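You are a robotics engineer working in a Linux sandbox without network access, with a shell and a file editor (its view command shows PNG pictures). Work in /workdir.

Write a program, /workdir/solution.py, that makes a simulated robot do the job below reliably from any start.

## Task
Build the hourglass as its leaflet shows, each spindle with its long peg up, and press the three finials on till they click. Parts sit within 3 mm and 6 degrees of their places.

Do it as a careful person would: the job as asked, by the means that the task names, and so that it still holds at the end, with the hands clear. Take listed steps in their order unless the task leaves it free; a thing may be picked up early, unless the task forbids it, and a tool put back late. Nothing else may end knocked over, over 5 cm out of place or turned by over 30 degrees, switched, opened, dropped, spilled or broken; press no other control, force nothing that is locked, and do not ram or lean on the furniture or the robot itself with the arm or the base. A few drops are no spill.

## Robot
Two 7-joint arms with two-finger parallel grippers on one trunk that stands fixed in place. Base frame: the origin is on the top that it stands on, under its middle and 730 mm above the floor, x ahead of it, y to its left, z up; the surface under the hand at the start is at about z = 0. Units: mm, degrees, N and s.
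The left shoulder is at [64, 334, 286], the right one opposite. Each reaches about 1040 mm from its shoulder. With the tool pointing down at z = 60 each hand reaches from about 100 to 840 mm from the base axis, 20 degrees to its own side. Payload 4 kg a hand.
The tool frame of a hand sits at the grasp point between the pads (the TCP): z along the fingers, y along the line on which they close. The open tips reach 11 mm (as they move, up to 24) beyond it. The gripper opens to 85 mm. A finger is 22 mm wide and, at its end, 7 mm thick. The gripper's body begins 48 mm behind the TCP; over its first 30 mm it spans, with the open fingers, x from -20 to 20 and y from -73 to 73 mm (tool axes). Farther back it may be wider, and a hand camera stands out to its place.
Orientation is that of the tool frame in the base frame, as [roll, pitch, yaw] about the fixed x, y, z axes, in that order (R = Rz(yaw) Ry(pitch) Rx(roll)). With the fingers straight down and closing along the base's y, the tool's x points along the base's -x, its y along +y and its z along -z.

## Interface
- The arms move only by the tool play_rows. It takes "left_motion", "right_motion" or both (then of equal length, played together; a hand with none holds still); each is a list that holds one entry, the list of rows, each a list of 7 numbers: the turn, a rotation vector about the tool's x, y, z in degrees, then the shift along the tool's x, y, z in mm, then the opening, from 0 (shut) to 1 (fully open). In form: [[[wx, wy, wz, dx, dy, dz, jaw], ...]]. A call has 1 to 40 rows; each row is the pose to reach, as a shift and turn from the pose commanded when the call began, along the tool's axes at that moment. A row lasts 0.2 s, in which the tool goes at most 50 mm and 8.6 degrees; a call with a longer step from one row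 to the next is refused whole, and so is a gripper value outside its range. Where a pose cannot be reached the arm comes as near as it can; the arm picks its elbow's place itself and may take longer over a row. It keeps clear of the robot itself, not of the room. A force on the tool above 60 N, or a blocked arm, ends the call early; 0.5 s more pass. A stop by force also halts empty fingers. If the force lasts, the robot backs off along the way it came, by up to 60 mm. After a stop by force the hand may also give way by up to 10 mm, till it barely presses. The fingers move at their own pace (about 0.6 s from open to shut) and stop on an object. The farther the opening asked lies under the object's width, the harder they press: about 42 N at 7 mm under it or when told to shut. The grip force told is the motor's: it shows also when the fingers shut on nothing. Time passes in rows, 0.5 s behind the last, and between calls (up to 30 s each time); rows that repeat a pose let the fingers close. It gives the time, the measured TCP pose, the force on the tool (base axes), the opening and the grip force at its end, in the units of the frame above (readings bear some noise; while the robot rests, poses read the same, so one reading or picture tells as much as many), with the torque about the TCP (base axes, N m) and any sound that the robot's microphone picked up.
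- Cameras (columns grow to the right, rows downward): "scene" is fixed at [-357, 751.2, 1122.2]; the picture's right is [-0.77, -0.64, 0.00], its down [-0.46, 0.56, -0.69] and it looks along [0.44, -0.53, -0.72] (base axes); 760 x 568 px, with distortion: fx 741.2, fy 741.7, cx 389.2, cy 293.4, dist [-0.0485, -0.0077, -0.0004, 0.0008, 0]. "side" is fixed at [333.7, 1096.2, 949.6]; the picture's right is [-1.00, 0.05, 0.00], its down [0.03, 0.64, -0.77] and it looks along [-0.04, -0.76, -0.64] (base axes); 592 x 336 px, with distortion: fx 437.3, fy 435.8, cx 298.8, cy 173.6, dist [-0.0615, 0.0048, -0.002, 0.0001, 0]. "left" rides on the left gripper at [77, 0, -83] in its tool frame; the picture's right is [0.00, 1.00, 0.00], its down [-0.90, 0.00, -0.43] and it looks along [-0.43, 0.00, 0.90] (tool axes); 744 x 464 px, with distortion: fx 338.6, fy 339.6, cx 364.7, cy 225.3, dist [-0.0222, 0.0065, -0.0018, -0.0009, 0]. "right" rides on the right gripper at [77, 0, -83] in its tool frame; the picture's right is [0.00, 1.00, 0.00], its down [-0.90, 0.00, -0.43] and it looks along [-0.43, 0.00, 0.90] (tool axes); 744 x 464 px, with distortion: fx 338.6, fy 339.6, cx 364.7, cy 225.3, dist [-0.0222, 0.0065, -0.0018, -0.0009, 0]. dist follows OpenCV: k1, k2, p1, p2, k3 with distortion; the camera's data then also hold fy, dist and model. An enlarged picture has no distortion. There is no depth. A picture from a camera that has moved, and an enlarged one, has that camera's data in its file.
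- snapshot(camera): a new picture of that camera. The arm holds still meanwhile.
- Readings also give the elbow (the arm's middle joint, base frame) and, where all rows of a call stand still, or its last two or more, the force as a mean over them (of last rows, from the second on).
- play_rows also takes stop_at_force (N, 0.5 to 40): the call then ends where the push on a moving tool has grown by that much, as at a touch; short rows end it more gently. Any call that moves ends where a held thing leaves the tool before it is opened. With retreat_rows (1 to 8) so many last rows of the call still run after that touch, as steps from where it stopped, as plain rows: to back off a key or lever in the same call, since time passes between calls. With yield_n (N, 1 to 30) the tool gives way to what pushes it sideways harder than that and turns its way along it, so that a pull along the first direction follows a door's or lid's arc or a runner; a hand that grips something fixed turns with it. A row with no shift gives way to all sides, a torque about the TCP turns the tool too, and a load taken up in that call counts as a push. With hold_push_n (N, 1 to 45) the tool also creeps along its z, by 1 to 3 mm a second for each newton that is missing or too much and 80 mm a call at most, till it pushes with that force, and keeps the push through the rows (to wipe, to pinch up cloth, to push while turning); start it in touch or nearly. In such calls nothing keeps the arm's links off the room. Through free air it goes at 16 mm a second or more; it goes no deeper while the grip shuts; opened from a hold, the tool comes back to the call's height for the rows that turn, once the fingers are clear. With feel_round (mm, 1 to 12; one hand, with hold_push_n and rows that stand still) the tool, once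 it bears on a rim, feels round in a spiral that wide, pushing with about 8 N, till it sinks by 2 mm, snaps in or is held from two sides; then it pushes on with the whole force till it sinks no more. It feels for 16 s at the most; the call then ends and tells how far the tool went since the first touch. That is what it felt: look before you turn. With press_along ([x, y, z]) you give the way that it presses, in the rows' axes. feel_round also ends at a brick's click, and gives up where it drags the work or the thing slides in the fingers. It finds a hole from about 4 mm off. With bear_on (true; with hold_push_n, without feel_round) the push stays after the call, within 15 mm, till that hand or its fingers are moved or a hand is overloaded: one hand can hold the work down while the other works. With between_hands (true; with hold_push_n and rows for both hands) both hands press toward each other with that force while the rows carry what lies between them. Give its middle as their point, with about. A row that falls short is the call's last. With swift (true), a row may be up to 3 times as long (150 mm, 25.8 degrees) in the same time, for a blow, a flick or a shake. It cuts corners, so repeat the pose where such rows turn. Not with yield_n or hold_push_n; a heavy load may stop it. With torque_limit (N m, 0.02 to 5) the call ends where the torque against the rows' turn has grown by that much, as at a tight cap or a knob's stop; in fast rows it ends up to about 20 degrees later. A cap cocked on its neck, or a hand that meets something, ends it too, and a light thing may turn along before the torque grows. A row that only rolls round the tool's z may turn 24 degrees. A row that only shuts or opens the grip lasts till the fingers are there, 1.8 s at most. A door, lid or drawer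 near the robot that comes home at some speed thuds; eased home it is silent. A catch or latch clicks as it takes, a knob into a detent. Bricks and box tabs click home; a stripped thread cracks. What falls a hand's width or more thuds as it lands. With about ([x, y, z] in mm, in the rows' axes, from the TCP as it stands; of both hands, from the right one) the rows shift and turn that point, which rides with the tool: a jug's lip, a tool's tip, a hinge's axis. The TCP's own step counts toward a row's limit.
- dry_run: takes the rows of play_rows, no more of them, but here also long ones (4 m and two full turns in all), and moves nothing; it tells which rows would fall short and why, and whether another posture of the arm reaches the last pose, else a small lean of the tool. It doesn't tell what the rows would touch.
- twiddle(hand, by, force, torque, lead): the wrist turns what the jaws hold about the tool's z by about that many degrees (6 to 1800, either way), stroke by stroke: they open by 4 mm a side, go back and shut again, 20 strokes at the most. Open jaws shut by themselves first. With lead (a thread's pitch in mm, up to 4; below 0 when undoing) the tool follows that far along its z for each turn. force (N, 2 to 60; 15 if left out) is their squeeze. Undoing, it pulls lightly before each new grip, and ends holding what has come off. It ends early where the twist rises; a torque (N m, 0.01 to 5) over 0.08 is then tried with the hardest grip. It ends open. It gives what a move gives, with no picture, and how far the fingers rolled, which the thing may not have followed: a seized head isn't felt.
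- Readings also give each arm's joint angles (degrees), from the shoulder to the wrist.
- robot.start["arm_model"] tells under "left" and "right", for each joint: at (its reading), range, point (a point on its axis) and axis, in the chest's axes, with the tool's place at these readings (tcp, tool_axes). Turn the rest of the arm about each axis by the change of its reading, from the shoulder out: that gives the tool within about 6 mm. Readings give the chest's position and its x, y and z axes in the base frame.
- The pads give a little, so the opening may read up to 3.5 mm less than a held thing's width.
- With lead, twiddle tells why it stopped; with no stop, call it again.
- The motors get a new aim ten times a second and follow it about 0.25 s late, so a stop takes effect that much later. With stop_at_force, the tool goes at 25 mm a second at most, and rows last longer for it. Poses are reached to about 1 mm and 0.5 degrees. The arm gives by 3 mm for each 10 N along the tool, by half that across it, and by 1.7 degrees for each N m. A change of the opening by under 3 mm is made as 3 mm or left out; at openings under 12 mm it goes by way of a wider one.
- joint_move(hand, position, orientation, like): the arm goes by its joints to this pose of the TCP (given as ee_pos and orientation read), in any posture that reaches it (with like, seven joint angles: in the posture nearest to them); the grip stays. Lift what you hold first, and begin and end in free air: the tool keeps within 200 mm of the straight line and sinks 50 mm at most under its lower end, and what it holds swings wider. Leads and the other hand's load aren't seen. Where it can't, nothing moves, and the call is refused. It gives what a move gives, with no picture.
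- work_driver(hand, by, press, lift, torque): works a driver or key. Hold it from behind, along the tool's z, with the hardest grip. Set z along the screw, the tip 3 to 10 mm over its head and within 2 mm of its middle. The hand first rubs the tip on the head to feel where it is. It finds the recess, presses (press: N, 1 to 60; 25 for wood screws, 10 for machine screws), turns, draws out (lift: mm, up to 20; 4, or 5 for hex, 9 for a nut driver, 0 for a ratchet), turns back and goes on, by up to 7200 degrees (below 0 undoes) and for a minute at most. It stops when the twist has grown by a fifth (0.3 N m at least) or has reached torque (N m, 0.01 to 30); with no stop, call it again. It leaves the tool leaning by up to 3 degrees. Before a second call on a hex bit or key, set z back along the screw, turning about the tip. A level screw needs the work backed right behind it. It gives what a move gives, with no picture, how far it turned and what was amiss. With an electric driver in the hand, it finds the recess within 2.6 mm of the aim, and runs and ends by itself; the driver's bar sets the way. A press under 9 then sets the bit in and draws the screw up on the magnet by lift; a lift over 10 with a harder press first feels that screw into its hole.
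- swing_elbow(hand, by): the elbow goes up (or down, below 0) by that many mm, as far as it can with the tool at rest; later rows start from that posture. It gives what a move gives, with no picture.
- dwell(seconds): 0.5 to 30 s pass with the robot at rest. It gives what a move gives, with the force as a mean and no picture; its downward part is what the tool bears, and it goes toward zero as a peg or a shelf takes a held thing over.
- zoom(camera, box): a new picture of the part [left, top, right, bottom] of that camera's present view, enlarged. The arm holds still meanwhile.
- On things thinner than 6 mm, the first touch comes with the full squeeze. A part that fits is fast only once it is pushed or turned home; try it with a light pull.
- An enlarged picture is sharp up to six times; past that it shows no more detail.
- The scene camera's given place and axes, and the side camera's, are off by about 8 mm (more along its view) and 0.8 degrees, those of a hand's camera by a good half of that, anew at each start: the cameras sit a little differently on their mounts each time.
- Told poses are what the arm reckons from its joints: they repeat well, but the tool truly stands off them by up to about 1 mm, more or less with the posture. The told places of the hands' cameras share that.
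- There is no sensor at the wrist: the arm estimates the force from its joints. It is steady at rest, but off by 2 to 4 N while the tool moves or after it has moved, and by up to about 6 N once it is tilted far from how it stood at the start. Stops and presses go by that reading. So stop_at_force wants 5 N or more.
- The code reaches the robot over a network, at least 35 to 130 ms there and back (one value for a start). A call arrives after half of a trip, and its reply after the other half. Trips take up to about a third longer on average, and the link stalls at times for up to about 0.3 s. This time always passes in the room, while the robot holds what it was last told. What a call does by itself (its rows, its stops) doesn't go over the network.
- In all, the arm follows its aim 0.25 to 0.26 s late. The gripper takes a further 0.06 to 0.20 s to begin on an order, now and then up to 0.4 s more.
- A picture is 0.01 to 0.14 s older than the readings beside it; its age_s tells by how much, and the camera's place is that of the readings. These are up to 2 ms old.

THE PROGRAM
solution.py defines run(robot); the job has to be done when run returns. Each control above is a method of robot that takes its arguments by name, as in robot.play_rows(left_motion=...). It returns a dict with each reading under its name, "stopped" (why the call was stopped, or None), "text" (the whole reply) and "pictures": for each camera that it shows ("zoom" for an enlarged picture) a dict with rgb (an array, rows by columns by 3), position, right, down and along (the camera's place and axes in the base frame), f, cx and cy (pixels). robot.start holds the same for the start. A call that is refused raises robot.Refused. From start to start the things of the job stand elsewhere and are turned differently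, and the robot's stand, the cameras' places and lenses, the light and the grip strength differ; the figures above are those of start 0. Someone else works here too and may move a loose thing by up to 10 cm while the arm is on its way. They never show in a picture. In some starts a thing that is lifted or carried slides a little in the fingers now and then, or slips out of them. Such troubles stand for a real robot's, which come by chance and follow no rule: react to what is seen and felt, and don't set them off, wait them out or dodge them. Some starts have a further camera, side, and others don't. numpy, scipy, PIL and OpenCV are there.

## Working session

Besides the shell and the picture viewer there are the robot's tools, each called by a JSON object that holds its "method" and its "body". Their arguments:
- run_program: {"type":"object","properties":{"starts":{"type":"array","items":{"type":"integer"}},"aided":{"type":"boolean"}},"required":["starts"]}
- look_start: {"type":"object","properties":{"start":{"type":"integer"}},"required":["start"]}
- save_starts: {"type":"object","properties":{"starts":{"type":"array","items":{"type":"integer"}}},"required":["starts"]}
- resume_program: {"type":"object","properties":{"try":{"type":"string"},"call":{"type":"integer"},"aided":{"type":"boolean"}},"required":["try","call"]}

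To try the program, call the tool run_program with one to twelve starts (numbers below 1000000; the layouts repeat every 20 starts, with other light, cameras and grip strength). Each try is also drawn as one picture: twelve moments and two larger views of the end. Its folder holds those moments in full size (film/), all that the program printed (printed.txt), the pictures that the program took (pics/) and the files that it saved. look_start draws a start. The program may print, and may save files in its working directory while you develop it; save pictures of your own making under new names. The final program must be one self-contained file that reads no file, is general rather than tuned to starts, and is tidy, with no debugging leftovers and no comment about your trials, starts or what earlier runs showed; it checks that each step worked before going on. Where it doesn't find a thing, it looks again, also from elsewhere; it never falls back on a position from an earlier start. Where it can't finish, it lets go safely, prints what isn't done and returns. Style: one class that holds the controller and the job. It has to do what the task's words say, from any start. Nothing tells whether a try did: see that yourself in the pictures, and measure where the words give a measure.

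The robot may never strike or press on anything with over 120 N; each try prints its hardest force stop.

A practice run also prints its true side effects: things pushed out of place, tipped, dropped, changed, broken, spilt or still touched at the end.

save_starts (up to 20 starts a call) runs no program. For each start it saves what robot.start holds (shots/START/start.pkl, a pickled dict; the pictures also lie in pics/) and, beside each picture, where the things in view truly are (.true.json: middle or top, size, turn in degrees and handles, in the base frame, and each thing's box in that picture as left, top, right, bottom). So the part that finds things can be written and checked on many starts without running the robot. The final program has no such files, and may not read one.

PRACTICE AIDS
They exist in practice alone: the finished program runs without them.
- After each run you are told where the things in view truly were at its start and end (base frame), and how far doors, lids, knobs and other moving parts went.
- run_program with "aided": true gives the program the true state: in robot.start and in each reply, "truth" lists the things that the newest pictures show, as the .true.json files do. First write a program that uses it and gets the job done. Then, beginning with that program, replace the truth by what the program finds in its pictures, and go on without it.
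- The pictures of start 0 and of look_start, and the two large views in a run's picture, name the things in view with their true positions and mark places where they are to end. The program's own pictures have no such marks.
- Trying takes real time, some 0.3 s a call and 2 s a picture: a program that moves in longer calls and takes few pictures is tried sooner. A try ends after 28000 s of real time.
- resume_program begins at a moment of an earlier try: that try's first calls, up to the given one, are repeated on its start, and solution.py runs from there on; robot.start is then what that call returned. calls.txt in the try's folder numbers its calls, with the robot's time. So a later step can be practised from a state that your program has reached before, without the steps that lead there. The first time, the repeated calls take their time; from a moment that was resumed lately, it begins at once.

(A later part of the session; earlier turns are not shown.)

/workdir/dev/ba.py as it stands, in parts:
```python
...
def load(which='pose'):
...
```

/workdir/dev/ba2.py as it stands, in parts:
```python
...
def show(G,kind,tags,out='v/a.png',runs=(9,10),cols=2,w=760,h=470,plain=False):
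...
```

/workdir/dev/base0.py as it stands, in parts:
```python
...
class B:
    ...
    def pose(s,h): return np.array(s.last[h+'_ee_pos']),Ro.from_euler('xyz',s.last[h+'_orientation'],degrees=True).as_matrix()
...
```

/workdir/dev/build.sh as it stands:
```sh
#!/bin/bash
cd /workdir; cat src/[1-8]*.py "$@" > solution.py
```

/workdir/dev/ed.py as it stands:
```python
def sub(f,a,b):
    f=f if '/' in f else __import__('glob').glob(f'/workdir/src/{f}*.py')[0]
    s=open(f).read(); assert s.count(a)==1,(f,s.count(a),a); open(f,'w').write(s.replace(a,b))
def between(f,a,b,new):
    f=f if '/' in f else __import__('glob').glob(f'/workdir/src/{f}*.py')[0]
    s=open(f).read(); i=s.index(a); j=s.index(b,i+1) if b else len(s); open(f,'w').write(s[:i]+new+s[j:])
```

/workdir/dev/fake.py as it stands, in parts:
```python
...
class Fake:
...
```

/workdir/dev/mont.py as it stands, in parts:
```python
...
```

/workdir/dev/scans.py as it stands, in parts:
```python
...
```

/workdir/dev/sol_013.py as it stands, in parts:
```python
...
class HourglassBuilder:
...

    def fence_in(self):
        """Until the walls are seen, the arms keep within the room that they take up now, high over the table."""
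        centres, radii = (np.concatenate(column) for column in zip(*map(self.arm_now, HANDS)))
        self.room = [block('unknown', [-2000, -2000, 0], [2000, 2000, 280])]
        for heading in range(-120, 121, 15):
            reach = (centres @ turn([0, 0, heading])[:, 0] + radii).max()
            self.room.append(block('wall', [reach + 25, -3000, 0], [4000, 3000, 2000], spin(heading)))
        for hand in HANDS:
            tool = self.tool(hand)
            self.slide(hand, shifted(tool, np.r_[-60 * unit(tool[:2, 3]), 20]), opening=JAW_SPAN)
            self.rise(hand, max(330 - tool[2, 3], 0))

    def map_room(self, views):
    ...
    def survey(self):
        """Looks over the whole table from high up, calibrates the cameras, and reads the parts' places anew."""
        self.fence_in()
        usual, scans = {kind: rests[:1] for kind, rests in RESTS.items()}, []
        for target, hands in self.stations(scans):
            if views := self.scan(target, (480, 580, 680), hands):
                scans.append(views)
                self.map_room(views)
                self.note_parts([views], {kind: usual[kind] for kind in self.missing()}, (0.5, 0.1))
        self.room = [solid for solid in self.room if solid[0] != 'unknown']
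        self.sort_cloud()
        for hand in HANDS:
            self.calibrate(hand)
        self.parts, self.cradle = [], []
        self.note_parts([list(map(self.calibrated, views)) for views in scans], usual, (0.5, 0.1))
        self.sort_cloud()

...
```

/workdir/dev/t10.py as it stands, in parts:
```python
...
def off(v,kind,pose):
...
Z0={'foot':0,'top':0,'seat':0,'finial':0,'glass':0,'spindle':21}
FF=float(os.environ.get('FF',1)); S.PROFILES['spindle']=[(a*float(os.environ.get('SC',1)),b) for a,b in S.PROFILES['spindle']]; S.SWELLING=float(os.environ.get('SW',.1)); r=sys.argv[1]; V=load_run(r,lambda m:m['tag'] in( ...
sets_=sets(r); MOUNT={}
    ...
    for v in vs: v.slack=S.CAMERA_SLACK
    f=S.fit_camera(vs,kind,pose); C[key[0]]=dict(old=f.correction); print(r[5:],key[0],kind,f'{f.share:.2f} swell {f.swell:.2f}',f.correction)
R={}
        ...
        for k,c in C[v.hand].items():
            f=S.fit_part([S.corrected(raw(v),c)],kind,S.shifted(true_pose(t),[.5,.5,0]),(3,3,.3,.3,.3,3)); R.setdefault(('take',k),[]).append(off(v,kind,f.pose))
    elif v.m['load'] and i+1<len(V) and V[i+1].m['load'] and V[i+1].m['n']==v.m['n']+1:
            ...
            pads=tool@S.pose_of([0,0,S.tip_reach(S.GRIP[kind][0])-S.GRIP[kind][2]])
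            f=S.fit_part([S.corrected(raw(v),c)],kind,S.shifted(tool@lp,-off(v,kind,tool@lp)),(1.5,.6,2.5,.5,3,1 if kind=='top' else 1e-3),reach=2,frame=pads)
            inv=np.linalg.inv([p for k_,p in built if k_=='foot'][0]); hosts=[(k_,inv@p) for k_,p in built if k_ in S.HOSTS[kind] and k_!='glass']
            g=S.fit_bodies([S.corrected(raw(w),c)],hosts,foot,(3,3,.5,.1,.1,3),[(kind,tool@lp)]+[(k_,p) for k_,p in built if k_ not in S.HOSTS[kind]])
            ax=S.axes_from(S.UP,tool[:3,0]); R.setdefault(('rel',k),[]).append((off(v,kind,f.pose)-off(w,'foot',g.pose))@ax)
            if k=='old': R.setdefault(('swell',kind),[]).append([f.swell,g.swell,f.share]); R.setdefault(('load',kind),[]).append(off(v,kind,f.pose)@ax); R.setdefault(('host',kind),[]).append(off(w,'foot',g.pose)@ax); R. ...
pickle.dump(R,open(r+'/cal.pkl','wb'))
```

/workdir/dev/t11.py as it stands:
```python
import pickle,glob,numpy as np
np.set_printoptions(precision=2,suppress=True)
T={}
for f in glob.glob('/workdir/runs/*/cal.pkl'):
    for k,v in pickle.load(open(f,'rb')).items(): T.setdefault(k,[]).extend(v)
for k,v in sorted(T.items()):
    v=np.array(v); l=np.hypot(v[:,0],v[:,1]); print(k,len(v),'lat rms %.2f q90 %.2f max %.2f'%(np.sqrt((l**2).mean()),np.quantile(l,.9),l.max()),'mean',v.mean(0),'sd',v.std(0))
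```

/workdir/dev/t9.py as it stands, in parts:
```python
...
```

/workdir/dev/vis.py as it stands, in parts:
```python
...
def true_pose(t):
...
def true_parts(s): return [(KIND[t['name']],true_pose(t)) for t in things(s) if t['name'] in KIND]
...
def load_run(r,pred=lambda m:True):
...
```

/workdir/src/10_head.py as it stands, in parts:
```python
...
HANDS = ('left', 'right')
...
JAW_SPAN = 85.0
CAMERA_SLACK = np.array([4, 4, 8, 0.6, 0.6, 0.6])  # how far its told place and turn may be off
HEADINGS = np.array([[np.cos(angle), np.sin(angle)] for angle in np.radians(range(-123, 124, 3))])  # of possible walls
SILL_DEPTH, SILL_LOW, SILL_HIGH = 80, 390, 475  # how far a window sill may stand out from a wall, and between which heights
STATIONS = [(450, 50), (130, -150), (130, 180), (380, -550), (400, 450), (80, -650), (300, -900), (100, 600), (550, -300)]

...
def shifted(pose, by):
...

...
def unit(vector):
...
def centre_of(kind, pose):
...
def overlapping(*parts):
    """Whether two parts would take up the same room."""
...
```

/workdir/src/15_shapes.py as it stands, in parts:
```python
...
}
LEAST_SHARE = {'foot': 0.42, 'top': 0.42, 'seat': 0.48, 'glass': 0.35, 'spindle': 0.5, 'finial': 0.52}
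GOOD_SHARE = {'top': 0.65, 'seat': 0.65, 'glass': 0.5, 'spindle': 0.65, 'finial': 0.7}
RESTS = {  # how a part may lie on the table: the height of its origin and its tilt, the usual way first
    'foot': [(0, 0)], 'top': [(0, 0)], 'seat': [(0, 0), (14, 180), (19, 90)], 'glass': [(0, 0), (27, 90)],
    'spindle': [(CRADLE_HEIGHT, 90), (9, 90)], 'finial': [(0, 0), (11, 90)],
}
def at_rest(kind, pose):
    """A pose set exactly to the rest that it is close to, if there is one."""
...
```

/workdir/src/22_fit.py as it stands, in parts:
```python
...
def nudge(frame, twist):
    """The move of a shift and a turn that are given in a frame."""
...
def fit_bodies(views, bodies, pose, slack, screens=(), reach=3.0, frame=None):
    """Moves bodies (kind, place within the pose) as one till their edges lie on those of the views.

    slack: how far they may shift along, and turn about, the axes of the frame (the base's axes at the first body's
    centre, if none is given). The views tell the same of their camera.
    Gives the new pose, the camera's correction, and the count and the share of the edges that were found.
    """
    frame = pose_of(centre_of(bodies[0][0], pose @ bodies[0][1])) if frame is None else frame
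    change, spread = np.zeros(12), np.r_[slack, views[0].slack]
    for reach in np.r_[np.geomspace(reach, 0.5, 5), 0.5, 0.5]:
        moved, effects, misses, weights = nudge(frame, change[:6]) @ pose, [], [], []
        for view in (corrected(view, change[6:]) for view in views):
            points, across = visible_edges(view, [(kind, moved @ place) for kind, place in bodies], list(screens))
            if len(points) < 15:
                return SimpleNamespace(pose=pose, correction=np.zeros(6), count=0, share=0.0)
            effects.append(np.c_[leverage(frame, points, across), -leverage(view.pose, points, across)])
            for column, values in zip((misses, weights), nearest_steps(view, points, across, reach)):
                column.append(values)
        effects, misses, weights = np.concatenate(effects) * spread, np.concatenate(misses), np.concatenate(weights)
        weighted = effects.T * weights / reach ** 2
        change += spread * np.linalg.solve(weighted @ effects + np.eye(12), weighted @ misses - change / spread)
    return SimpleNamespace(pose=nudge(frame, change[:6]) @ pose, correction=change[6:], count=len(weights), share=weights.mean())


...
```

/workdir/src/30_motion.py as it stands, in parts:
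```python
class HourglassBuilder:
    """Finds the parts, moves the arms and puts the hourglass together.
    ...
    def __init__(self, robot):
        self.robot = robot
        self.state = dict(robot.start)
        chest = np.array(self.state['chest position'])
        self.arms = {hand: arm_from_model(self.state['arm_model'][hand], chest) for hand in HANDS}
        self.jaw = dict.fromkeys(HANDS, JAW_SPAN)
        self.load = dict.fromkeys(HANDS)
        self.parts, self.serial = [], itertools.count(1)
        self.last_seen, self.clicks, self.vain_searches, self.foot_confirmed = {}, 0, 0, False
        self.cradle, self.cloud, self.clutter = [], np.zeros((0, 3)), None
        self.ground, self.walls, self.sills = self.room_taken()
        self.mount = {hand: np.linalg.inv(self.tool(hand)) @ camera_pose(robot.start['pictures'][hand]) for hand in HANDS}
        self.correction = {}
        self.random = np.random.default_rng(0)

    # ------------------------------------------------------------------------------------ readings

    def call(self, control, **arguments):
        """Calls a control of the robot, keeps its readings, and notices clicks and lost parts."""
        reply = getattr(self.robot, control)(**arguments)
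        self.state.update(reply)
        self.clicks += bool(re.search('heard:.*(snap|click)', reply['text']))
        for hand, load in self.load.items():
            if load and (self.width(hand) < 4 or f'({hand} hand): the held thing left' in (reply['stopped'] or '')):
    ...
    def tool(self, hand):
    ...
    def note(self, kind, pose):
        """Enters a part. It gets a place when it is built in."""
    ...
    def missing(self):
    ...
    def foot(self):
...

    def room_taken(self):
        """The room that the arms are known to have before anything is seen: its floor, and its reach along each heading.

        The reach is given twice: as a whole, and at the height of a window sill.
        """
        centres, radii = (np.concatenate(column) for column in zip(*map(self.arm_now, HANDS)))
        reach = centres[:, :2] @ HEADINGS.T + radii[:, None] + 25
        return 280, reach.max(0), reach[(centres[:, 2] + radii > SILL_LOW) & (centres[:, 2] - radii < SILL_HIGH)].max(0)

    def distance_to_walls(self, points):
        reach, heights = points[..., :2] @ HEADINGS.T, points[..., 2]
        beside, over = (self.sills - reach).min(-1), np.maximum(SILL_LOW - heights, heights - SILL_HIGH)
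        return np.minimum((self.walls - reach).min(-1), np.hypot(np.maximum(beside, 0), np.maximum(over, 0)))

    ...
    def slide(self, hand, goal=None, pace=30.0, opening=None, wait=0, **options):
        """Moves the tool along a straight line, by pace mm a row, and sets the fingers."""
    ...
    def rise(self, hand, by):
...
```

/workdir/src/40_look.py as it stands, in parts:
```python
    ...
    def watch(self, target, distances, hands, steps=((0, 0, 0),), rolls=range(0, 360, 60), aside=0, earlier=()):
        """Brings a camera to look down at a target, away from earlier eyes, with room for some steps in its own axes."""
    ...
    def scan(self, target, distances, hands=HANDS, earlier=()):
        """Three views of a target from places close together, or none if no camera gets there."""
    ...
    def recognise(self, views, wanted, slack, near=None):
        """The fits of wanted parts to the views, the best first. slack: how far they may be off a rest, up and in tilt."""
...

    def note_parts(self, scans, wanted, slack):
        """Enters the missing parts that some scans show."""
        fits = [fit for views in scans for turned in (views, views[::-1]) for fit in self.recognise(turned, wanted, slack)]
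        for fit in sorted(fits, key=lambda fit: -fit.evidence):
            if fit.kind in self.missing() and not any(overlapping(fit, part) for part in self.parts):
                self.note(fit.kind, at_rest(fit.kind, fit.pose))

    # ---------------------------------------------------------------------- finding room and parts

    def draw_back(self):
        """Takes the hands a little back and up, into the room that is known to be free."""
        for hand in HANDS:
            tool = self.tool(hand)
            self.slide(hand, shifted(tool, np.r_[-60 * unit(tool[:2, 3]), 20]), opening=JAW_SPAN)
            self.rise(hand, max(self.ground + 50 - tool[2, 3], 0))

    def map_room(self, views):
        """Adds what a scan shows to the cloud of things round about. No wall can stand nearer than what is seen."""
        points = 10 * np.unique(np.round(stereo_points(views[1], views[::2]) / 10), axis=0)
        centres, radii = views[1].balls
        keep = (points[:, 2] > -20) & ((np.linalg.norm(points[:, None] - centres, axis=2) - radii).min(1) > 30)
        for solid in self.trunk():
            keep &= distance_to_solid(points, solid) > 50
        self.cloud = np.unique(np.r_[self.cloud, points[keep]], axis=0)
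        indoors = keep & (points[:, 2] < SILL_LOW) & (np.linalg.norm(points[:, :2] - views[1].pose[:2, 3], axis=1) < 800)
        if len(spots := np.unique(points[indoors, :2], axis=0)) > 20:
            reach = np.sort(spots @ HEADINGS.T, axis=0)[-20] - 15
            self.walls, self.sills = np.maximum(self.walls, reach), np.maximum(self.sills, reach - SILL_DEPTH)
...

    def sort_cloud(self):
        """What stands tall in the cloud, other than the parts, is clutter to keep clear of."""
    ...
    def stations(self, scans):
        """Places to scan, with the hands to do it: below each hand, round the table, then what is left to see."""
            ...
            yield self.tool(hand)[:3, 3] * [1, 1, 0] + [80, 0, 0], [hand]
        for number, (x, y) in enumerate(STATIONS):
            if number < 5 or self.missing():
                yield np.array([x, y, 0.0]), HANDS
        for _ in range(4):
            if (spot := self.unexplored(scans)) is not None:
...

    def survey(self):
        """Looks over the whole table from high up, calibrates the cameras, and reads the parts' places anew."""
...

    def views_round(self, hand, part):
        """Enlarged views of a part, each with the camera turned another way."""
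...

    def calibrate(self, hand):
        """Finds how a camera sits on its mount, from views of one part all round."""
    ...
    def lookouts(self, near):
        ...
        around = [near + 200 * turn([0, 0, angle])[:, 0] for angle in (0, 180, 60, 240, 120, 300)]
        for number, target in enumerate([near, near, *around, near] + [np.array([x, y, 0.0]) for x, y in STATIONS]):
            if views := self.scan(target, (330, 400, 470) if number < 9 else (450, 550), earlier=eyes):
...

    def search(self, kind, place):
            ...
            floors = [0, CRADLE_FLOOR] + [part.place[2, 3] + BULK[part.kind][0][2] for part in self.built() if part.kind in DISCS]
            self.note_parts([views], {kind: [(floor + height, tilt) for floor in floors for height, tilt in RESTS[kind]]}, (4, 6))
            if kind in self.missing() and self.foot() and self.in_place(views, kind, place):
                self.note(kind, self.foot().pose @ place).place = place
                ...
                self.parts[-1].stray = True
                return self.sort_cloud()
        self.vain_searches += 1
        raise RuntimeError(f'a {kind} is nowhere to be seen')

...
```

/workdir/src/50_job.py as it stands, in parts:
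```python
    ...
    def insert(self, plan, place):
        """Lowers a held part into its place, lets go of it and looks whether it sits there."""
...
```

```bash
cd /workdir && cat > /tmp/e3.py <<'EOF'
import sys; sys.path.insert(0,'/workdir/dev')
from ed import *
between('40',"    def note_parts(self, scans, wanted, slack):","    # ------",'''    def note_parts(self, scans, wanted, slack):
        """Enters the missing parts that some scans show."""
        fits = [fit for views in scans for fit in self.recognise(views, wanted, slack)]
        for fit in sorted(fits, key=lambda fit: -fit.evidence):
            if fit.kind in self.missing() and not any(overlapping(fit, part) for part in self.parts):
                self.note(fit.kind, at_rest(fit.kind, fit.pose))
        self.sort_cloud()

''')
sub('40',"""        for number, (x, y) in enumerate(STATIONS):
            if number < 5 or self.missing():
                yield np.array([x, y, 0.0]), HANDS
""","""        for station in STATIONS:
            yield station, HANDS
""")
sub('40',"[np.array([x, y, 0.0]) for x, y in STATIONS]","list(STATIONS)")
sub('10',"STATIONS = [(450, 50), (130, -150), (130, 180), (380, -550), (400, 450), (80, -650), (300, -900), (100, 600), (550, -300)]",
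"STATIONS = np.c_[[450, 400, 100, 130, 130, 550, 380, 80, 300], [50, 450, 600, 180, -150, -300, -550, -650, -900], np.zeros(9)]")
between('40',"    def survey(self):","    def views_round(",'''    def take_stock(self, scans):
        """Lists the parts afresh, as they lie before the work begins."""
        self.parts, self.cradle, self.last_seen = [], [], {}
        usual = {kind: rests[:1] for kind, rests in RESTS.items()}
        self.note_parts([list(map(self.calibrated, views)) for views in scans], usual, (0.5, 0.1))

    def survey(self):
        """Looks over the whole table from high up, calibrates the cameras, and reads the parts' places anew."""
        self.draw_back()
        scans = []
        for target, hands in self.stations(scans):
            if views := self.scan(target, (480, 580, 680), hands):
                scans.append(views)
                self.map_room(views)
        self.ground = 0
        self.take_stock(scans)
        for hand in HANDS:
            self.calibrate(hand)
        self.take_stock(scans)

''')
sub('40',"""            self.note_parts([views], {kind: [(floor + height, tilt) for floor in floors for height, tilt in RESTS[kind]]}, (4, 6))
""","""            rests = [(floor + height, tilt) for floor in floors for height, tilt in RESTS[kind]]
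            self.note_parts([views, views[::-1]], {kind: rests}, (4, 6))
""")
sub('40',"""                return self.sort_cloud()
        self.vain""","""                return
        self.vain""")
sub('22',"weighted = effects.T * weights / reach ** 2","weighted = effects.T * weights / reach ** 2 * min(TRUSTED * len(views) / len(weights), 1)")
sub('10',"HEADINGS = ","TRUSTED = 60  # the edges of a view err together: they count as no more than so many\nHEADINGS = ")
EOF
python /tmp/e3.py; dev/build.sh
python - <<'EOF'
s=open('/workdir/dev/t10.py').read()
s=s.replace("S.SWELLING=float(os.environ.get('SW',.1))","S.TRUSTED=float(os.environ.get('TR',60))").replace(" swell {f.swell:.2f}","").replace("R.setdefault(('swell',kind),[]).append([f.swell,g.swell,f.share]); ","R.setdefault(('share',kind),[]).append([f.share,g.share,0]); ")
s+="pickle.dump(C,open(r+'/corr.pkl','wb'))\n"
open('/workdir/dev/t10.py','w').write(s)
EOF
export OMP_NUM_THREADS=1
for e in TR=1000 TR=20 TR=60; do echo $e; ls -d runs/012_start* runs/013_start{2,8} | env $e xargs -P2 -n1 python dev/t10.py | awk '{s+=$4} END{print s/NR}'; python dev/t11.py | grep "diff\|rel\|take\|share"; done
```

```text
TR=1000
0.78125
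('diff', 'finial') 12 lat rms 1.06 q90 1.59 max 1.99 mean [-0.38  0.01 -0.87] sd [0.67 0.73 0.57]
('diff', 'glass') 13 lat rms 0.79 q90 1.19 max 1.73 mean [ 0.06  0.13 -1.28] sd [0.4  0.66 0.3 ]
('diff', 'seat') 16 lat rms 0.83 q90 1.49 max 1.63 mean [-0.26 -0.24  0.15] sd [0.64 0.39 1.17]
('diff', 'spindle') 29 lat rms 1.36 q90 1.73 max 2.00 mean [-1.02  0.28 -1.71] sd [0.43 0.73 0.59]
('diff', 'top') 4 lat rms 1.30 q90 1.45 max 1.46 mean [ 0.48  0.22 -1.13] sd [0.34 1.14 0.99]
('rel', 'old') 74 lat rms 1.12 q90 1.61 max 2.00 mean [-0.48  0.09 -1.07] sd [0.7  0.72 1.02]
('share', 'finial') 12 lat rms 1.09 q90 1.12 max 1.13 mean [0.83 0.7  0.  ] sd [0.03 0.03 0.  ]
('share', 'glass') 13 lat rms 0.95 q90 1.06 max 1.15 mean [0.65 0.69 0.  ] sd [0.05 0.08 0.  ]
('share', 'seat') 16 lat rms 1.09 q90 1.16 max 1.24 mean [0.71 0.81 0.  ] sd [0.12 0.03 0.  ]
('share', 'spindle') 29 lat rms 0.91 q90 1.09 max 1.10 mean [0.7  0.53 0.  ] sd [0.07 0.24 0.  ]
('share', 'top') 4 lat rms 1.02 q90 1.04 max 1.04 mean [0.82 0.6  0.  ] sd [0.01 0.02 0.  ]
('take', 'old') 60 lat rms 0.86 q90 1.24 max 1.53 mean [-0.02 -0.12 -2.39] sd [0.61 0.59 6.41]
TR=20
0.780625
('diff', 'finial') 12 lat rms 1.00 q90 1.37 max 1.77 mean [-0.44 -0.01 -0.89] sd [0.65 0.61 0.47]
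('diff', 'glass') 13 lat rms 0.53 q90 0.79 max 0.99 mean [ 0.14  0.12 -0.47] sd [0.36 0.34 0.42]
('diff', 'seat') 16 lat rms 0.63 q90 0.86 max 1.46 mean [-0.13 -0.06 -0.25] sd [0.57 0.23 0.66]
('diff', 'spindle') 29 lat rms 0.90 q90 1.13 max 1.48 mean [-0.68  0.19 -1.08] sd [0.31 0.48 0.5 ]
('diff', 'top') 4 lat rms 1.01 q90 1.26 max 1.33 mean [ 0.66  0.06 -0.68] sd [0.31 0.69 0.39]
('rel', 'old') 74 lat rms 0.82 q90 1.11 max 1.77 mean [-0.3   0.08 -0.74] sd [0.59 0.47 0.62]
('share', 'finial') 12 lat rms 1.07 q90 1.10 max 1.11 mean [0.82 0.67 0.  ] sd [0.04 0.03 0.  ]
('share', 'glass') 13 lat rms 0.93 q90 1.06 max 1.15 mean [0.64 0.66 0.  ] sd [0.05 0.11 0.  ]
('share', 'seat') 16 lat rms 1.08 q90 1.15 max 1.23 mean [0.72 0.8  0.  ] sd [0.11 0.03 0.  ]
('share', 'spindle') 29 lat rms 0.90 q90 1.09 max 1.10 mean [0.69 0.52 0.  ] sd [0.07 0.23 0.  ]
('share', 'top') 4 lat rms 1.00 q90 1.02 max 1.03 mean [0.82 0.57 0.  ] sd [0.01 0.03 0.  ]
('take', 'old') 60 lat rms 0.86 q90 1.26 max 1.57 mean [-0.04 -0.09 -2.34] sd [0.61 0.59 6.55]
TR=60
0.780625
('diff', 'finial') 12 lat rms 1.03 q90 1.40 max 1.88 mean [-0.49 -0.05 -0.94] sd [0.65 0.62 0.5 ]
('diff', 'glass') 13 lat rms 0.53 q90 0.75 max 1.02 mean [ 0.1   0.09 -0.73] sd [0.38 0.35 0.33]
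('diff', 'seat') 16 lat rms 0.70 q90 1.24 max 1.41 mean [-0.07 -0.1  -0.03] sd [0.63 0.26 0.82]
('diff', 'spindle') 29 lat rms 1.11 q90 1.41 max 1.69 mean [-0.87  0.26 -1.4 ] sd [0.33 0.55 0.52]
('diff', 'top') 4 lat rms 0.99 q90 1.26 max 1.36 mean [ 0.61  0.05 -0.76] sd [0.31 0.71 0.45]
('rel', 'old') 74 lat rms 0.93 q90 1.36 max 1.88 mean [-0.39  0.09 -0.88] sd [0.66 0.52 0.77]
('share', 'finial') 12 lat rms 1.08 q90 1.11 max 1.12 mean [0.83 0.68 0.  ] sd [0.03 0.03 0.  ]
('share', 'glass') 13 lat rms 0.94 q90 1.06 max 1.15 mean [0.65 0.67 0.  ] sd [0.05 0.1  0.  ]
('share', 'seat') 16 lat rms 1.09 q90 1.16 max 1.23 mean [0.72 0.81 0.  ] sd [0.11 0.03 0.  ]
('share', 'spindle') 29 lat rms 0.91 q90 1.09 max 1.10 mean [0.7  0.52 0.  ] sd [0.07 0.23 0.  ]
('share', 'top') 4 lat rms 1.01 q90 1.03 max 1.04 mean [0.82 0.58 0.  ] sd [0.01 0.03 0.  ]
('take', 'old') 60 lat rms 0.85 q90 1.25 max 1.53 mean [-0.05 -0.09 -2.38] sd [0.6  0.59 6.53]
```

```bash
cd /workdir && python - <<'EOF'
s=open('/workdir/dev/t10.py').read()
s=s.replace("S.shifted(tool@lp,-off(v,kind,tool@lp)),","S.nudge(pads,rng.normal(0,[1.2,0,1.5,0,1.5,0]))@S.shifted(tool@lp,-off(v,kind,tool@lp)),")
s=s.replace("hosts,foot,(3,3","hosts,foot@S.nudge(np.eye(4),rng.normal(0,[1.5,1.5,0,0,0,1])),(3,3").replace("R={}","R={}; rng=np.random.default_rng(1)")
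s=s.replace("S.shifted(true_pose(t),[.5,.5,0])","S.shifted(true_pose(t),rng.normal(0,[1.5,1.5,0]))")
s=s.replace("            g=S.fit_bodies","            if v.m['n']<0: continue\n            g=S.fit_bodies").replace("            R.setdefault(('rel',k)","            if g.share<.45: continue\n            R.setdefault(('rel',k)") 
s=s.replace("            ax=S.axes_from","            if g.share<.45 or f.share<.5: print('low',kind,f.share,g.share,file=sys.stderr); continue\n            ax=S.axes_from")
open('/workdir/dev/t10.py','w').write(s)
EOF
export OMP_NUM_THREADS=1
for e in TR=1000 TR=10 TR=30; do echo $e; ls -d runs/012_start* runs/013_start{2,8} | env $e xargs -P2 -n1 python dev/t10.py 2>/tmp/err | awk '{s+=$4} END{print s/NR}'; wc -l < /tmp/err; python dev/t11.py | grep "diff\|rel\|take"; done; cut -c1-20 /tmp/err | sort | uniq -c
```

```text
TR=1000
0.78125
14
('diff', 'finial') 12 lat rms 1.14 q90 1.76 max 1.93 mean [-0.46  0.   -0.8 ] sd [0.76 0.72 0.59]
('diff', 'glass') 12 lat rms 0.65 q90 1.06 max 1.21 mean [ 0.05 -0.01 -1.25] sd [0.43 0.49 0.3 ]
('diff', 'seat') 16 lat rms 0.85 q90 1.50 max 1.67 mean [-0.03 -0.26  0.11] sd [0.67 0.45 0.96]
('diff', 'spindle') 16 lat rms 1.20 q90 1.68 max 1.97 mean [-0.75 -0.2  -1.65] sd [0.66 0.63 1.43]
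('diff', 'top') 4 lat rms 1.14 q90 1.41 max 1.43 mean [ 0.5   0.1  -0.91] sd [0.32 0.97 1.06]
('rel', 'old') 60 lat rms 1.00 q90 1.60 max 1.97 mean [-0.26 -0.12 -0.88] sd [0.73 0.62 1.19]
('take', 'old') 60 lat rms 0.91 q90 1.24 max 1.62 mean [-0.   -0.1  -2.37] sd [0.64 0.63 6.37]
TR=10
0.78
16
('diff', 'finial') 11 lat rms 1.06 q90 1.38 max 1.72 mean [ 0.22 -0.05  0.05] sd [0.84 0.6  0.73]
('diff', 'glass') 11 lat rms 0.79 q90 1.00 max 1.49 mean [ 0.22  0.08 -0.25] sd [0.67 0.35 0.66]
('diff', 'seat') 16 lat rms 0.78 q90 1.31 max 1.83 mean [-0.23 -0.06 -0.49] sd [0.71 0.24 1.05]
('diff', 'spindle') 16 lat rms 0.87 q90 1.33 max 1.57 mean [-0.09 -0.06 -0.2 ] sd [0.71 0.48 0.93]
('diff', 'top') 4 lat rms 0.82 q90 1.04 max 1.16 mean [ 0.74 -0.09 -0.65] sd [0.24 0.26 0.46]
('rel', 'old') 58 lat rms 0.87 q90 1.37 max 1.83 mean [ 0.05 -0.03 -0.27] sd [0.76 0.42 0.89]
('take', 'old') 60 lat rms 0.93 q90 1.29 max 2.08 mean [-0.01 -0.06 -2.33] sd [0.65 0.66 6.56]
TR=30
0.780625
14
('diff', 'finial') 12 lat rms 0.93 q90 1.43 max 1.57 mean [-0.24 -0.03 -0.54] sd [0.66 0.62 0.45]
('diff', 'glass') 12 lat rms 0.56 q90 0.88 max 0.97 mean [ 0.1   0.06 -0.41] sd [0.42 0.34 0.54]
('diff', 'seat') 16 lat rms 0.73 q90 1.35 max 1.48 mean [-0.14 -0.08 -0.34] sd [0.67 0.23 0.95]
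('diff', 'spindle') 16 lat rms 0.86 q90 1.36 max 1.80 mean [-0.33 -0.09 -0.65] sd [0.63 0.48 0.8 ]
('diff', 'top') 4 lat rms 0.86 q90 1.06 max 1.11 mean [ 0.7   0.01 -0.69] sd [0.27 0.43 0.43]
('rel', 'old') 60 lat rms 0.79 q90 1.35 max 1.80 mean [-0.11 -0.04 -0.5 ] sd [0.65 0.44 0.74]
('take', 'old') 60 lat rms 0.93 q90 1.32 max 2.03 mean [-0.02 -0.07 -2.35] sd [0.64 0.66 6.54]
      1 low glass 0.40196111
      1 low spindle 0.454623
      1 low spindle 0.551510
      1 low spindle 0.596241
      1 low spindle 0.596797
      1 low spindle 0.615463
      1 low spindle 0.620139
      1 low spindle 0.621772
      1 low spindle 0.622357
      1 low spindle 0.622625
      1 low spindle 0.625238
      1 low spindle 0.626529
      1 low spindle 0.629244
      1 low spindle 0.642033
```

```bash
cd /workdir && sed -i 's/^TRUSTED = 60/TRUSTED = 30/' src/10_head.py && dev/build.sh && cat > dev/t13.py <<'EOF'
# the survey, replayed offline
from scans import *
from fake import Fake
TRUE={0:(0,700,800),1:(0,750,850),2:(0,750,800),3:(0,650,850),4:(0,750,900),5:(0,750,1100),8:(45,550,1150),11:(0,750,850),13:(0,750,950),14:(0,750,1250)}
r=sys.argv[1]; s=int(r.split('start')[1]); B=S.HourglassBuilder(Fake(S,s%20)); V=load_run(r,lambda m:m['tag']==''); T=true_parts(s%20)
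scans=[V[i:i+3] for i in range(0,len(V)-2,3)]; h,d,e=TRUE[s%20]; i,j=(h+123)//3,(h+33)//3; row=[f'{B.walls[i]-d:.0f}/{B.sills[i]-d+80:.0f}']
for vs in scans: B.map_room(vs); row.append(f'{B.walls[i]-d:.0f}')
out=f"{r[5:]} wall {' '.join(row)} side {B.walls[j]-e:.0f}"
rec=B.recognise; F=[]
def keep(*a): f=rec(*a); F.extend(f); return f
B.recognise=keep
for stage in range(1+os.path.exists(r+'/corr.pkl')):
    if stage: B.correction={h:c['old'] for h,c in pickle.load(open(r+'/corr.pkl','rb')).items()}
    del F[:]; t=time.process_time(); B.take_stock(scans); out+=f'\n   {time.process_time()-t:.0f}s'
    for p in sorted(B.parts,key=lambda p:p.kind):
        e=min((S.centre_of(k,q)-S.centre_of(p.kind,p.pose) for k,q in T if k==p.kind),key=np.linalg.norm); out+=f' {p.kind[:2]} {np.linalg.norm(e):.0f}'+('!' if abs(e[2])>.01 else '')
    for k,q in T:
        if k in S.DISCS: out+=f' |{k}'+''.join(f" {max([f.evidence for f in F if f.kind==o and np.linalg.norm(f.pose[:2,3]-q[:2,3])<25],default=0):.0f}" for o in S.DISCS)
    out+=' '+' '.join(B.missing())
print(out)
EOF
export OMP_NUM_THREADS=1; ls -d runs/012_start* runs/013_start{2,8} | TR=30 xargs -P2 -n1 python dev/t10.py >/dev/null 2>&1;  time (ls -d runs/01[23]_start* | timeout 520 xargs -P2 -n1 python dev/t13.py)
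```

```text
012_start11 wall -264/-184 5 5 5 5 5 5 5 5 5 15 side -5
   30s fi 6 fi 8 fi 6 fo 12 gl 6 se 4 sp 6 sp 1 sp 7 to 4 |foot 159 154 |top 153 200 
   30s fi 4 fi 2 fi 1 fo 4 gl 1 se 2 sp 2 sp 1 sp 2 to 1 |foot 158 154 |top 145 201 
012_start1 wall -165/-85 -5 -5 -5 -5 -5 -5 5 5 5 5 5 side -15
   30s fi 8 fi 9 fi 6 fo 7 gl 7 se 9 sp 8 sp 6 sp 5 to 9 |foot 225 194 |top 126 188 
   31s fi 5 fi 2 fi 4 fo 3 gl 1 se 2 sp 2 sp 1 sp 1 to 1 |foot 223 177 |top 116 185 
012_start14 wall -115/-35 -5 -5 -5 -5 -5 -5 -5 -5 5 5 5 5 side -5
   30s fi 6 fi 12 fi 13 fo 7 gl 7 se 7 sp 2 sp 2 sp 2 to 10 |foot 231 208 |top 138 182 
   34s fi 2 fi 3 fi 3 fo 3 gl 4 se 3 sp 0 sp 0 sp 0 to 2 |foot 228 191 |top 132 180 
012_start13 wall -176/-96 5 5 5 5 5 5 5 5 5 5 5 side -5
   35s fi 6 fi 5 fi 6 fo 4 gl 1 se 5 sp 7 sp 8 sp 2 to 1 |foot 229 199 |top 185 238 
   38s fi 2 fi 1 fi 1 fo 1 gl 3 se 3 sp 2 sp 2 sp 1 to 1 |foot 224 183 |top 183 235 
012_start4 wall -186/-126 5 5 5 5 5 5 5 5 5 5 5 side -5
   37s fi 219 fi 10 fi 7 fo 8 gl 6 se 7 sp 3 sp 7 sp 7 to 7 |foot 250 210 |top 189 245 
   40s fi 220 fi 1 fi 6 fo 3 gl 4 se 3 sp 6 sp 5 sp 2 to 2 |foot 241 195 |top 186 244 
012_start8 wall -31/44 1 1 1 1 1 1 1 1 1 8 8 side 23
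   41s fi 10 fi 2 fi 4 fo 2 gl 0 se 7 sp 6 sp 5 sp 4 to 3 |foot 197 187 |top 148 218 
   40s fi 1 fi 2 fi 1 fo 2 gl 3 se 2 sp 3 sp 3 sp 3 to 2 |foot 196 179 |top 146 215 
013_start11 wall -264/-184 5 5 5 5 5 5 side -467
   21s fi 4 fi 6 fi 11 fo 8 se 5 sp 2 sp 6 sp 6 to 5 |foot 147 147 |top 122 172 glass
013_start0 wall -112/-32 5 5 5 5 5 5 5 5 5 5 5 side 5
   55s fi 7 fi 11 fi 10 fo 3 gl 3 se 3 sp 10 sp 11 sp 12 to 2 |foot 158 151 |top 129 178 
013_start3 wall -6/48 -5 5 5 5 5 side -472
   9s fi 6 fi 8 sp 5 sp 4 sp 4 |foot 0 0 |top 0 0 foot seat glass top finial
013_start5 wall -247/-167 5 5 15 15 side -722
   19s fi 20 fi 16 fi 14 gl 8 se 14 sp 10 sp 9 sp 8 to 12 |foot 0 0 |top 171 207 foot
013_start2 wall -169/-109 -5 -5 -5 -5 -5 -5 5 5 5 5 side 15
   35s fi 2 fi 7 fi 4 fo 3 gl 2 se 2 sp 2 sp 4 sp 2 to 2 |foot 236 196 |top 212 248 
   38s fi 2 fi 1 fi 2 fo 1 gl 2 se 1 sp 2 sp 0 sp 1 to 0 |foot 234 176 |top 212 242 
013_start8 wall -31/44 1 1 1 1 8 8 8 8 8 8 side 23
   37s fi 4 fi 6 fi 3 fo 7 gl 3 se 16 sp 1 sp 9 sp 4 to 5 |foot 210 191 |top 147 209 
   28s fi 3 fi 2 fi 2 fo 1 gl 2 se 1 sp 1 sp 3 sp 1 to 2 |foot 195 179 |top 150 202 
real	7m21.374s
user	13m10.901s
sys	0m14.140s
```

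```bash
cd /workdir && cat > /tmp/e4.py <<'EOF'
import sys; sys.path.insert(0,'/workdir/dev')
from ed import *
between('30',"    def room_taken(self):","    def distance_to_walls(","")
sub('30',"self.ground, self.walls, self.sills = self.room_taken()","self.ground, self.walls, self.sills = 0, np.zeros(len(HEADINGS)), np.zeros(len(HEADINGS))")
sub('30',"""    def distance_to_walls(self, points):
""",'''    def distance_to_walls(self, points):
        """How far points lie inside the room, as far as that is known along each heading."""
''')
between('40',"    def draw_back(self):","    def map_room(",'''    def fence_in(self):
        """Draws the hands back. Until more is seen, the arms keep to the room that they take up, high over the table."""
        self.ground = 280
        for hand in HANDS:
            tool = self.tool(hand)
            self.slide(hand, shifted(tool, np.r_[-60 * unit(tool[:2, 3]), 20]), opening=JAW_SPAN)
            self.rise(hand, max(self.ground + 50 - tool[2, 3], 0))
        centres, radii = (np.concatenate(column) for column in zip(*map(self.arm_now, HANDS)))
        reach = centres[:, :2] @ HEADINGS.T + radii[:, None] + 25
        self.walls, self.sills = reach.max(0), reach[centres[:, 2] - radii < SILL_HIGH].max(0)

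''')
sub('40',"self.draw_back()","self.fence_in()")
sub('15',"'foot': 0.42, 'top': 0.42, 'seat': 0.48, 'glass': 0.35","'foot': 0.42, 'top': 0.45, 'seat': 0.48, 'glass': 0.38")
EOF
python /tmp/e4.py; dev/build.sh; cat > dev/t15.py <<'EOF'
# first moves on the kinematic stand-in: can each hand find a first scan within the starting fence?
from vis import *
from fake import Fake
for s in range(20):
    B=S.HourglassBuilder(Fake(S,s)); B.fence_in(); row=[]
    for (target,hands),_ in zip(B.stations([]),range(2)):
        p=B.watch(target,(480,580,680),hands,((45,0,0),(0,0,0),(0,45,0))); row.append(p and (p.hand,round(p.cost),np.round(B.tool(p.hand)[:3,3]).tolist()))
    print(s,row)
EOF
time python dev/t15.py
```

```text
0 [('left', 27, [442.0, 181.0, 462.0]), ('right', 21, [360.0, -42.0, 367.0])]
1 [('left', 19, [395.0, 175.0, 470.0]), None]
2 [None, ('right', 81, [185.0, -83.0, 365.0])]
3 [('left', 35, [479.0, 386.0, 470.0]), None]
4 [('left', 21, [392.0, 179.0, 469.0]), ('right', 21, [345.0, -93.0, 367.0])]
5 [None, ('right', 76, [185.0, -82.0, 365.0])]
6 [('left', 42, [351.0, 250.0, 561.0]), None]
7 [('left', 26, [394.0, 1.0, 364.0]), None]
8 [('left', 34, [490.0, -53.0, 364.0]), ('right', 29, [424.0, -369.0, 368.0])]
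9 [None, ('right', 37, [329.0, -348.0, 354.0])]
10 [('left', 36, [436.0, -31.0, 464.0]), ('right', 21, [353.0, -231.0, 466.0])]
11 [None, ('right', 21, [254.0, 42.0, 353.0])]
12 [('left', 36, [384.0, -143.0, 371.0]), ('right', 17, [338.0, -520.0, 466.0])]
13 [('left', 26, [394.0, 5.0, 364.0]), None]
14 [('left', 49, [472.0, -121.0, 371.0]), None]
15 [('left', 23, [331.0, 116.0, 469.0]), None]
16 [('left', 26, [388.0, 22.0, 364.0]), None]
17 [('left', 22, [399.0, 164.0, 469.0]), ('right', 21, [347.0, -87.0, 367.0])]
18 [('left', 19, [392.0, 177.0, 470.0]), ('right', 21, [347.0, -91.0, 368.0])]
19 [('left', 28, [314.0, -27.0, 364.0]), ('right', 26, [378.0, -232.0, 362.0])]
real	1m6.194s
user	1m5.482s
sys	0m0.716s
```

```bash
cd /workdir && cat > /tmp/e5.py <<'EOF'
import sys; sys.path.insert(0,'/workdir/dev')
from ed import *
sub('40',"""        centres, radii = (np.concatenate(column) for column in zip(*map(self.arm_now, HANDS)))
        reach = centres""","""        shoulders = np.array([arm.shoulder for arm in self.arms.values()]), [130, 130]
        centres, radii = (np.concatenate(column) for column in zip(shoulders, *map(self.arm_now, HANDS)))
        reach = centres""")
EOF
python /tmp/e5.py; dev/build.sh; python dev/t15.py | grep None; dev/build.sh dev/harness.py dev/job1.py
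```

```text
(no output)
```

{"method": "run_program", "body": {"starts": [0,8,11,2,3,5], "aided": true}}

```text
start 0: the program ran to its end; ended at 837 s after 414 calls; force stops 0; side effects: none; picture: runs/014_start0/film.png
truly, at the start (base frame, mm): hourglass foot middle [153.0, -100.0, 11.0], turned -11.0 degrees; cork seat middle [288.0, -281.0, 7.0], turned 142.0 degrees; sand glass middle [206.0, -271.0, 72.0], turned -70.0 degrees; knobbed hourglass top middle [343.0, -102.0, 16.0], turned -147.0 degrees; turned spindle middle [456.0, 268.0, 21.0], turned -122.0 degrees; turned spindle middle [429.0, 225.0, 21.0], turned -122.0 degrees; turned spindle middle [403.0, 183.0, 21.0], turned -122.0 degrees; acorn finial middle [281.0, 355.0, 13.0], turned 73.0 degrees; acorn finial middle [305.0, 464.0, 13.0], turned -13.0 degrees; acorn finial middle [208.0, 9.0, 13.0], turned -36.0 degrees; hourglass leaflet middle [558.0, -257.0, 133.0], turned -89.0 degrees; spindle cradle middle [423.0, 229.0, 9.0], turned -122.0 degrees
truly, at the end (base frame, mm): hourglass foot middle [153.0, -100.0, 11.0], turned -11.0 degrees; cork seat middle [153.0, -100.0, 24.0], turned -161.0 degrees; sand glass middle [153.0, -100.0, 94.0], turned -116.0 degrees; knobbed hourglass top middle [153.0, -100.0, 178.0], turned -11.0 degrees; turned spindle middle [111.0, -114.0, 100.0], turned 3.0 degrees; turned spindle middle [187.0, -130.0, 100.0], turned 139.0 degrees; turned spindle middle [162.0, -56.0, 100.0], turned -100.0 degrees; acorn finial middle [162.0, -56.0, 191.0], turned -43.0 degrees; acorn finial middle [111.0, -114.0, 191.0], turned -142.0 degrees; acorn finial middle [187.0, -129.0, 191.0], turned -81.0 degrees; hourglass leaflet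 middle [558.0, -257.0, 133.0], turned -89.0 degrees; spindle cradle middle [423.0, 229.0, 9.0], turned -122.0 degrees
undone [] sim 837 calls 414 setbacks 0 real 1739 cpu 264

start 8: the program ran to its end; ended at 783 s after 388 calls; force stops 0; side effects: none; picture: runs/014_start8/film.png
truly, at the start (base frame, mm): hourglass foot middle [260.0, -236.0, 11.0], turned 67.0 degrees; cork seat middle [487.0, -458.0, 7.0], turned 135.0 degrees; sand glass middle [399.0, -136.0, 72.0], turned 99.0 degrees; knobbed hourglass top middle [333.0, -409.0, 16.0], turned 127.0 degrees; turned spindle middle [303.0, 222.0, 21.0], turned -72.0 degrees; turned spindle middle [318.0, 174.0, 21.0], turned -72.0 degrees; turned spindle middle [333.0, 126.0, 21.0], turned -72.0 degrees; acorn finial middle [284.0, -13.0, 13.0], turned -178.0 degrees; acorn finial middle [116.0, -117.0, 13.0], turned 88.0 degrees; acorn finial middle [60.0, 89.0, 13.0], turned -65.0 degrees; hourglass leaflet middle [637.0, -81.0, 133.0], turned -38.0 degrees; spindle cradle middle [310.0, 172.0, 9.0], turned -72.0 degrees
truly, at the end (base frame, mm): hourglass foot middle [260.0, -236.0, 11.0], turned 67.0 degrees; cork seat middle [260.0, -236.0, 24.0], turned -85.0 degrees; sand glass middle [260.0, -235.0, 94.0], turned -175.0 degrees; knobbed hourglass top middle [261.0, -236.0, 178.0], turned -173.0 degrees; turned spindle middle [219.0, -219.0, 100.0], turned -23.0 degrees; turned spindle middle [296.0, -209.0, 100.0], turned -143.0 degrees; turned spindle middle [266.0, -281.0, 100.0], turned 113.0 degrees; acorn finial middle [266.0, -281.0, 191.0], turned -128.0 degrees; acorn finial middle [219.0, -219.0, 191.0], turned 81.0 degrees; acorn finial middle [296.0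, -209.0, 191.0], turned -98.0 degrees; spindle cradle middle [310.0, 172.0, 9.0], turned -72.0 degrees
truly, parts that move: window handle turns from 0 (shut) to 90 (open) degrees: 0 at the start, 0 to 0 on the way, 0 at the end; window sash turns from 0 (shut) to 80 (open) degrees: 0 at the start, 0 to 0 on the way, 0 at the end
undone [] sim 783 calls 386 setbacks 0 real 1632 cpu 246

start 11: the program ran to its end; ended at 928 s after 401 calls; force stops 0; side effects: none; picture: runs/014_start11/film.png
truly, at the start (base frame, mm): hourglass foot middle [612.0, 44.0, 11.0], turned 143.0 degrees; cork seat middle [219.0, -76.0, 7.0], turned 61.0 degrees; sand glass middle [300.0, -325.0, 72.0], turned -11.0 degrees; knobbed hourglass top middle [377.0, -140.0, 16.0], turned -8.0 degrees; turned spindle middle [447.0, 309.0, 21.0], turned -88.0 degrees; turned spindle middle [448.0, 259.0, 21.0], turned -88.0 degrees; turned spindle middle [449.0, 209.0, 21.0], turned -88.0 degrees; acorn finial middle [328.0, -39.0, 13.0], turned 51.0 degrees; acorn finial middle [313.0, 352.0, 13.0], turned -94.0 degrees; acorn finial middle [193.0, 187.0, 13.0], turned -20.0 degrees; spindle cradle middle [440.0, 259.0, 9.0], turned -88.0 degrees
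truly, at the end (base frame, mm): hourglass foot middle [613.0, 44.0, 11.0], turned 143.0 degrees; cork seat middle [613.0, 44.0, 24.0], turned 104.0 degrees; sand glass middle [614.0, 44.0, 94.0], turned -130.0 degrees; knobbed hourglass top middle [613.0, 44.0, 178.0], turned 22.0 degrees; turned spindle middle [586.0, 8.0, 100.0], turned -114.0 degrees; turned spindle middle [658.0, 38.0, 100.0], turned -8.0 degrees; turned spindle middle [596.0, 85.0, 100.0], turned 112.0 degrees; acorn finial middle [586.0, 8.0, 191.0], turned -139.0 degrees; acorn finial middle [658.0, 38.0, 191.0], turned 121.0 degrees; acorn finial middle [596.0, 85.0, 191.0], turned 144.0 degrees; hourglass leaflet middle [602.0, -326.0, 133.0], turned -95.0 degrees; spindle cradle middle [440.0, 259.0, 9.0], turned -88.0 degrees; turned bowl middle [435.0, 670.0, 28.0], turned -90.0 degrees
undone [] sim 928 calls 399 setbacks 2 real 1989 cpu 346

start 2: the program ran to its end; ended at 721 s after 378 calls; force stops 0; side effects: none; picture: runs/014_start2/film.png
truly, at the start (base frame, mm): hourglass foot middle [465.0, 116.0, 11.0], turned 78.0 degrees; cork seat middle [291.0, 25.0, 7.0], turned -13.0 degrees; sand glass middle [262.0, -147.0, 72.0], turned 74.0 degrees; knobbed hourglass top middle [431.0, -211.0, 16.0], turned 104.0 degrees; turned spindle middle [369.0, 387.0, 21.0], turned -116.0 degrees; turned spindle middle [348.0, 342.0, 21.0], turned -116.0 degrees; turned spindle middle [326.0, 297.0, 21.0], turned -116.0 degrees; acorn finial middle [207.0, 174.0, 13.0], turned 89.0 degrees; acorn finial middle [288.0, 193.0, 13.0], turned -153.0 degrees; acorn finial middle [168.0, -12.0, 13.0], turned 103.0 degrees; turned bowl middle [435.0, 720.0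, 28.0], turned -90.0 degrees; chuck leaflet middle [634.0, 790.0, 133.0], turned -90.0 degrees; spindle cradle middle [341.0, 346.0, 9.0], turned -116.0 degrees; hourglass leaflet middle [634.0, -210.0, 133.0], turned -90.0 degrees
truly, at the end (base frame, mm): hourglass foot middle [465.0, 116.0, 11.0], turned 78.0 degrees; cork seat middle [465.0, 116.0, 24.0], turned 16.0 degrees; sand glass middle [465.0, 116.0, 94.0], turned 108.0 degrees; knobbed hourglass top middle [464.0, 116.0, 178.0], turned 78.0 degrees; turned spindle middle [478.0, 73.0, 100.0], turned 123.0 degrees; turned spindle middle [421.0, 125.0, 100.0], turned -12.0 degrees; turned spindle middle [495.0, 150.0, 100.0], turned 48.0 degrees; acorn finial middle [478.0, 74.0, 191.0], turned -103.0 degrees; acorn finial middle [421.0, 125.0, 191.0], turned -76.0 degrees; acorn finial middle [495.0, 150.0, 191.0], turned 124.0 degrees; spindle cradle middle [341.0, 346.0, 9.0], turned -116.0 degrees; hourglass leaflet middle [634.0, -210.0, 133.0], turned -90.0 degrees
undone [] sim 720 calls 378 setbacks 0 real 1507 cpu 228

start 3: the program ran to its end; ended at 831 s after 414 calls; force stops 0; side effects: none; picture: runs/014_start3/film.png
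truly, at the start (base frame, mm): hourglass foot middle [205.0, -24.0, 11.0], turned 137.0 degrees; cork seat middle [197.0, -178.0, 7.0], turned 154.0 degrees; sand glass middle [279.0, -215.0, 72.0], turned 57.0 degrees; knobbed hourglass top middle [207.0, -350.0, 16.0], turned -99.0 degrees; turned spindle middle [380.0, 317.0, 21.0], turned -93.0 degrees; turned spindle middle [377.0, 267.0, 21.0], turned -93.0 degrees; turned spindle middle [375.0, 217.0, 21.0], turned -93.0 degrees; acorn finial middle [437.0, 7.0, 13.0], turned 75.0 degrees; acorn finial middle [36.0, 217.0, 13.0], turned -124.0 degrees; acorn finial middle [251.0, 123.0, 13.0], turned 38.0 degrees; chuck leaflet middle [534.0, 740.0, 133.0], turned -90.0 degrees; hourglass leaflet middle [521.0, -269.0, 133.0], turned -90.0 degrees; turned bowl middle [335.0, 670.0, 28.0], turned -90.0 degrees; spindle cradle middle [370.0, 268.0, 9.0], turned -93.0 degrees
truly, at the end (base frame, mm): hourglass foot middle [205.0, -24.0, 11.0], turned 137.0 degrees; cork seat middle [205.0, -23.0, 24.0], turned 155.0 degrees; sand glass middle [204.0, -23.0, 94.0], turned -6.0 degrees; knobbed hourglass top middle [205.0, -24.0, 178.0], turned 16.0 degrees; turned spindle middle [249.0, -34.0, 100.0], turned -14.0 degrees; turned spindle middle [192.0, 19.0, 100.0], turned 107.0 degrees; turned spindle middle [174.0, -56.0, 100.0], turned -148.0 degrees; acorn finial middle [249.0, -34.0, 191.0], turned -20.0 degrees; acorn finial middle [192.0, 19.0, 191.0], turned 31.0 degrees; acorn finial middle [174.0, -56.0, 191.0], turned 151.0 degrees; hourglass leaflet middle [521.0, -269.0, 133.0], turned -90.0 degrees; spindle cradle middle [370.0, 268.0, 9.0], turned -93.0 degrees
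truly, parts that move: window handle turns from 0 (shut) to 90 (open) degrees: 0 at the start, 0 to 0 on the way, 0 at the end
undone [] sim 831 calls 414 setbacks 1 real 1773 cpu 243

start 5: the program ran to its end; ended at 868 s after 417 calls; force stops 0; side effects: none; picture: runs/014_start5/film.png
truly, at the start (base frame, mm): hourglass foot middle [387.0, -165.0, 11.0], turned 80.0 degrees; cork seat middle [215.0, 245.0, 7.0], turned 141.0 degrees; sand glass middle [398.0, 205.0, 72.0], turned -160.0 degrees; knobbed hourglass top middle [213.0, 61.0, 16.0], turned -45.0 degrees; turned spindle middle [280.0, 520.0, 21.0], turned -70.0 degrees; turned spindle middle [297.0, 474.0, 21.0], turned -70.0 degrees; turned spindle middle [314.0, 427.0, 21.0], turned -70.0 degrees; acorn finial middle [150.0, 390.0, 13.0], turned 72.0 degrees; acorn finial middle [546.0, 261.0, 13.0], turned 43.0 degrees; acorn finial middle [303.0, 276.0, 13.0], turned -47.0 degrees; spindle cradle middle [290.0, 471.0, 9.0], turned -70.0 degrees; hourglass leaflet middle [633.0, -5.0, 133.0], turned -90.0 degrees
truly, at the end (base frame, mm): hourglass foot middle [387.0, -165.0, 11.0], turned 80.0 degrees; cork seat middle [387.0, -165.0, 24.0], turned 97.0 degrees; sand glass middle [387.0, -164.0, 94.0], turned -80.0 degrees; knobbed hourglass top middle [387.0, -165.0, 178.0], turned -161.0 degrees; turned spindle middle [343.0, -156.0, 100.0], turned -26.0 degrees; turned spindle middle [402.0, -207.0, 100.0], turned 110.0 degrees; turned spindle middle [416.0, -131.0, 100.0], turned -131.0 degrees; acorn finial middle [402.0, -207.0, 191.0], turned 20.0 degrees; acorn finial middle [416.0, -131.0, 191.0], turned -24.0 degrees; acorn finial middle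 [343.0, -156.0, 191.0], turned 126.0 degrees; spindle cradle middle [290.0, 471.0, 9.0], turned -70.0 degrees
undone [] sim 868 calls 416 setbacks 3 real 1757 cpu 250
```

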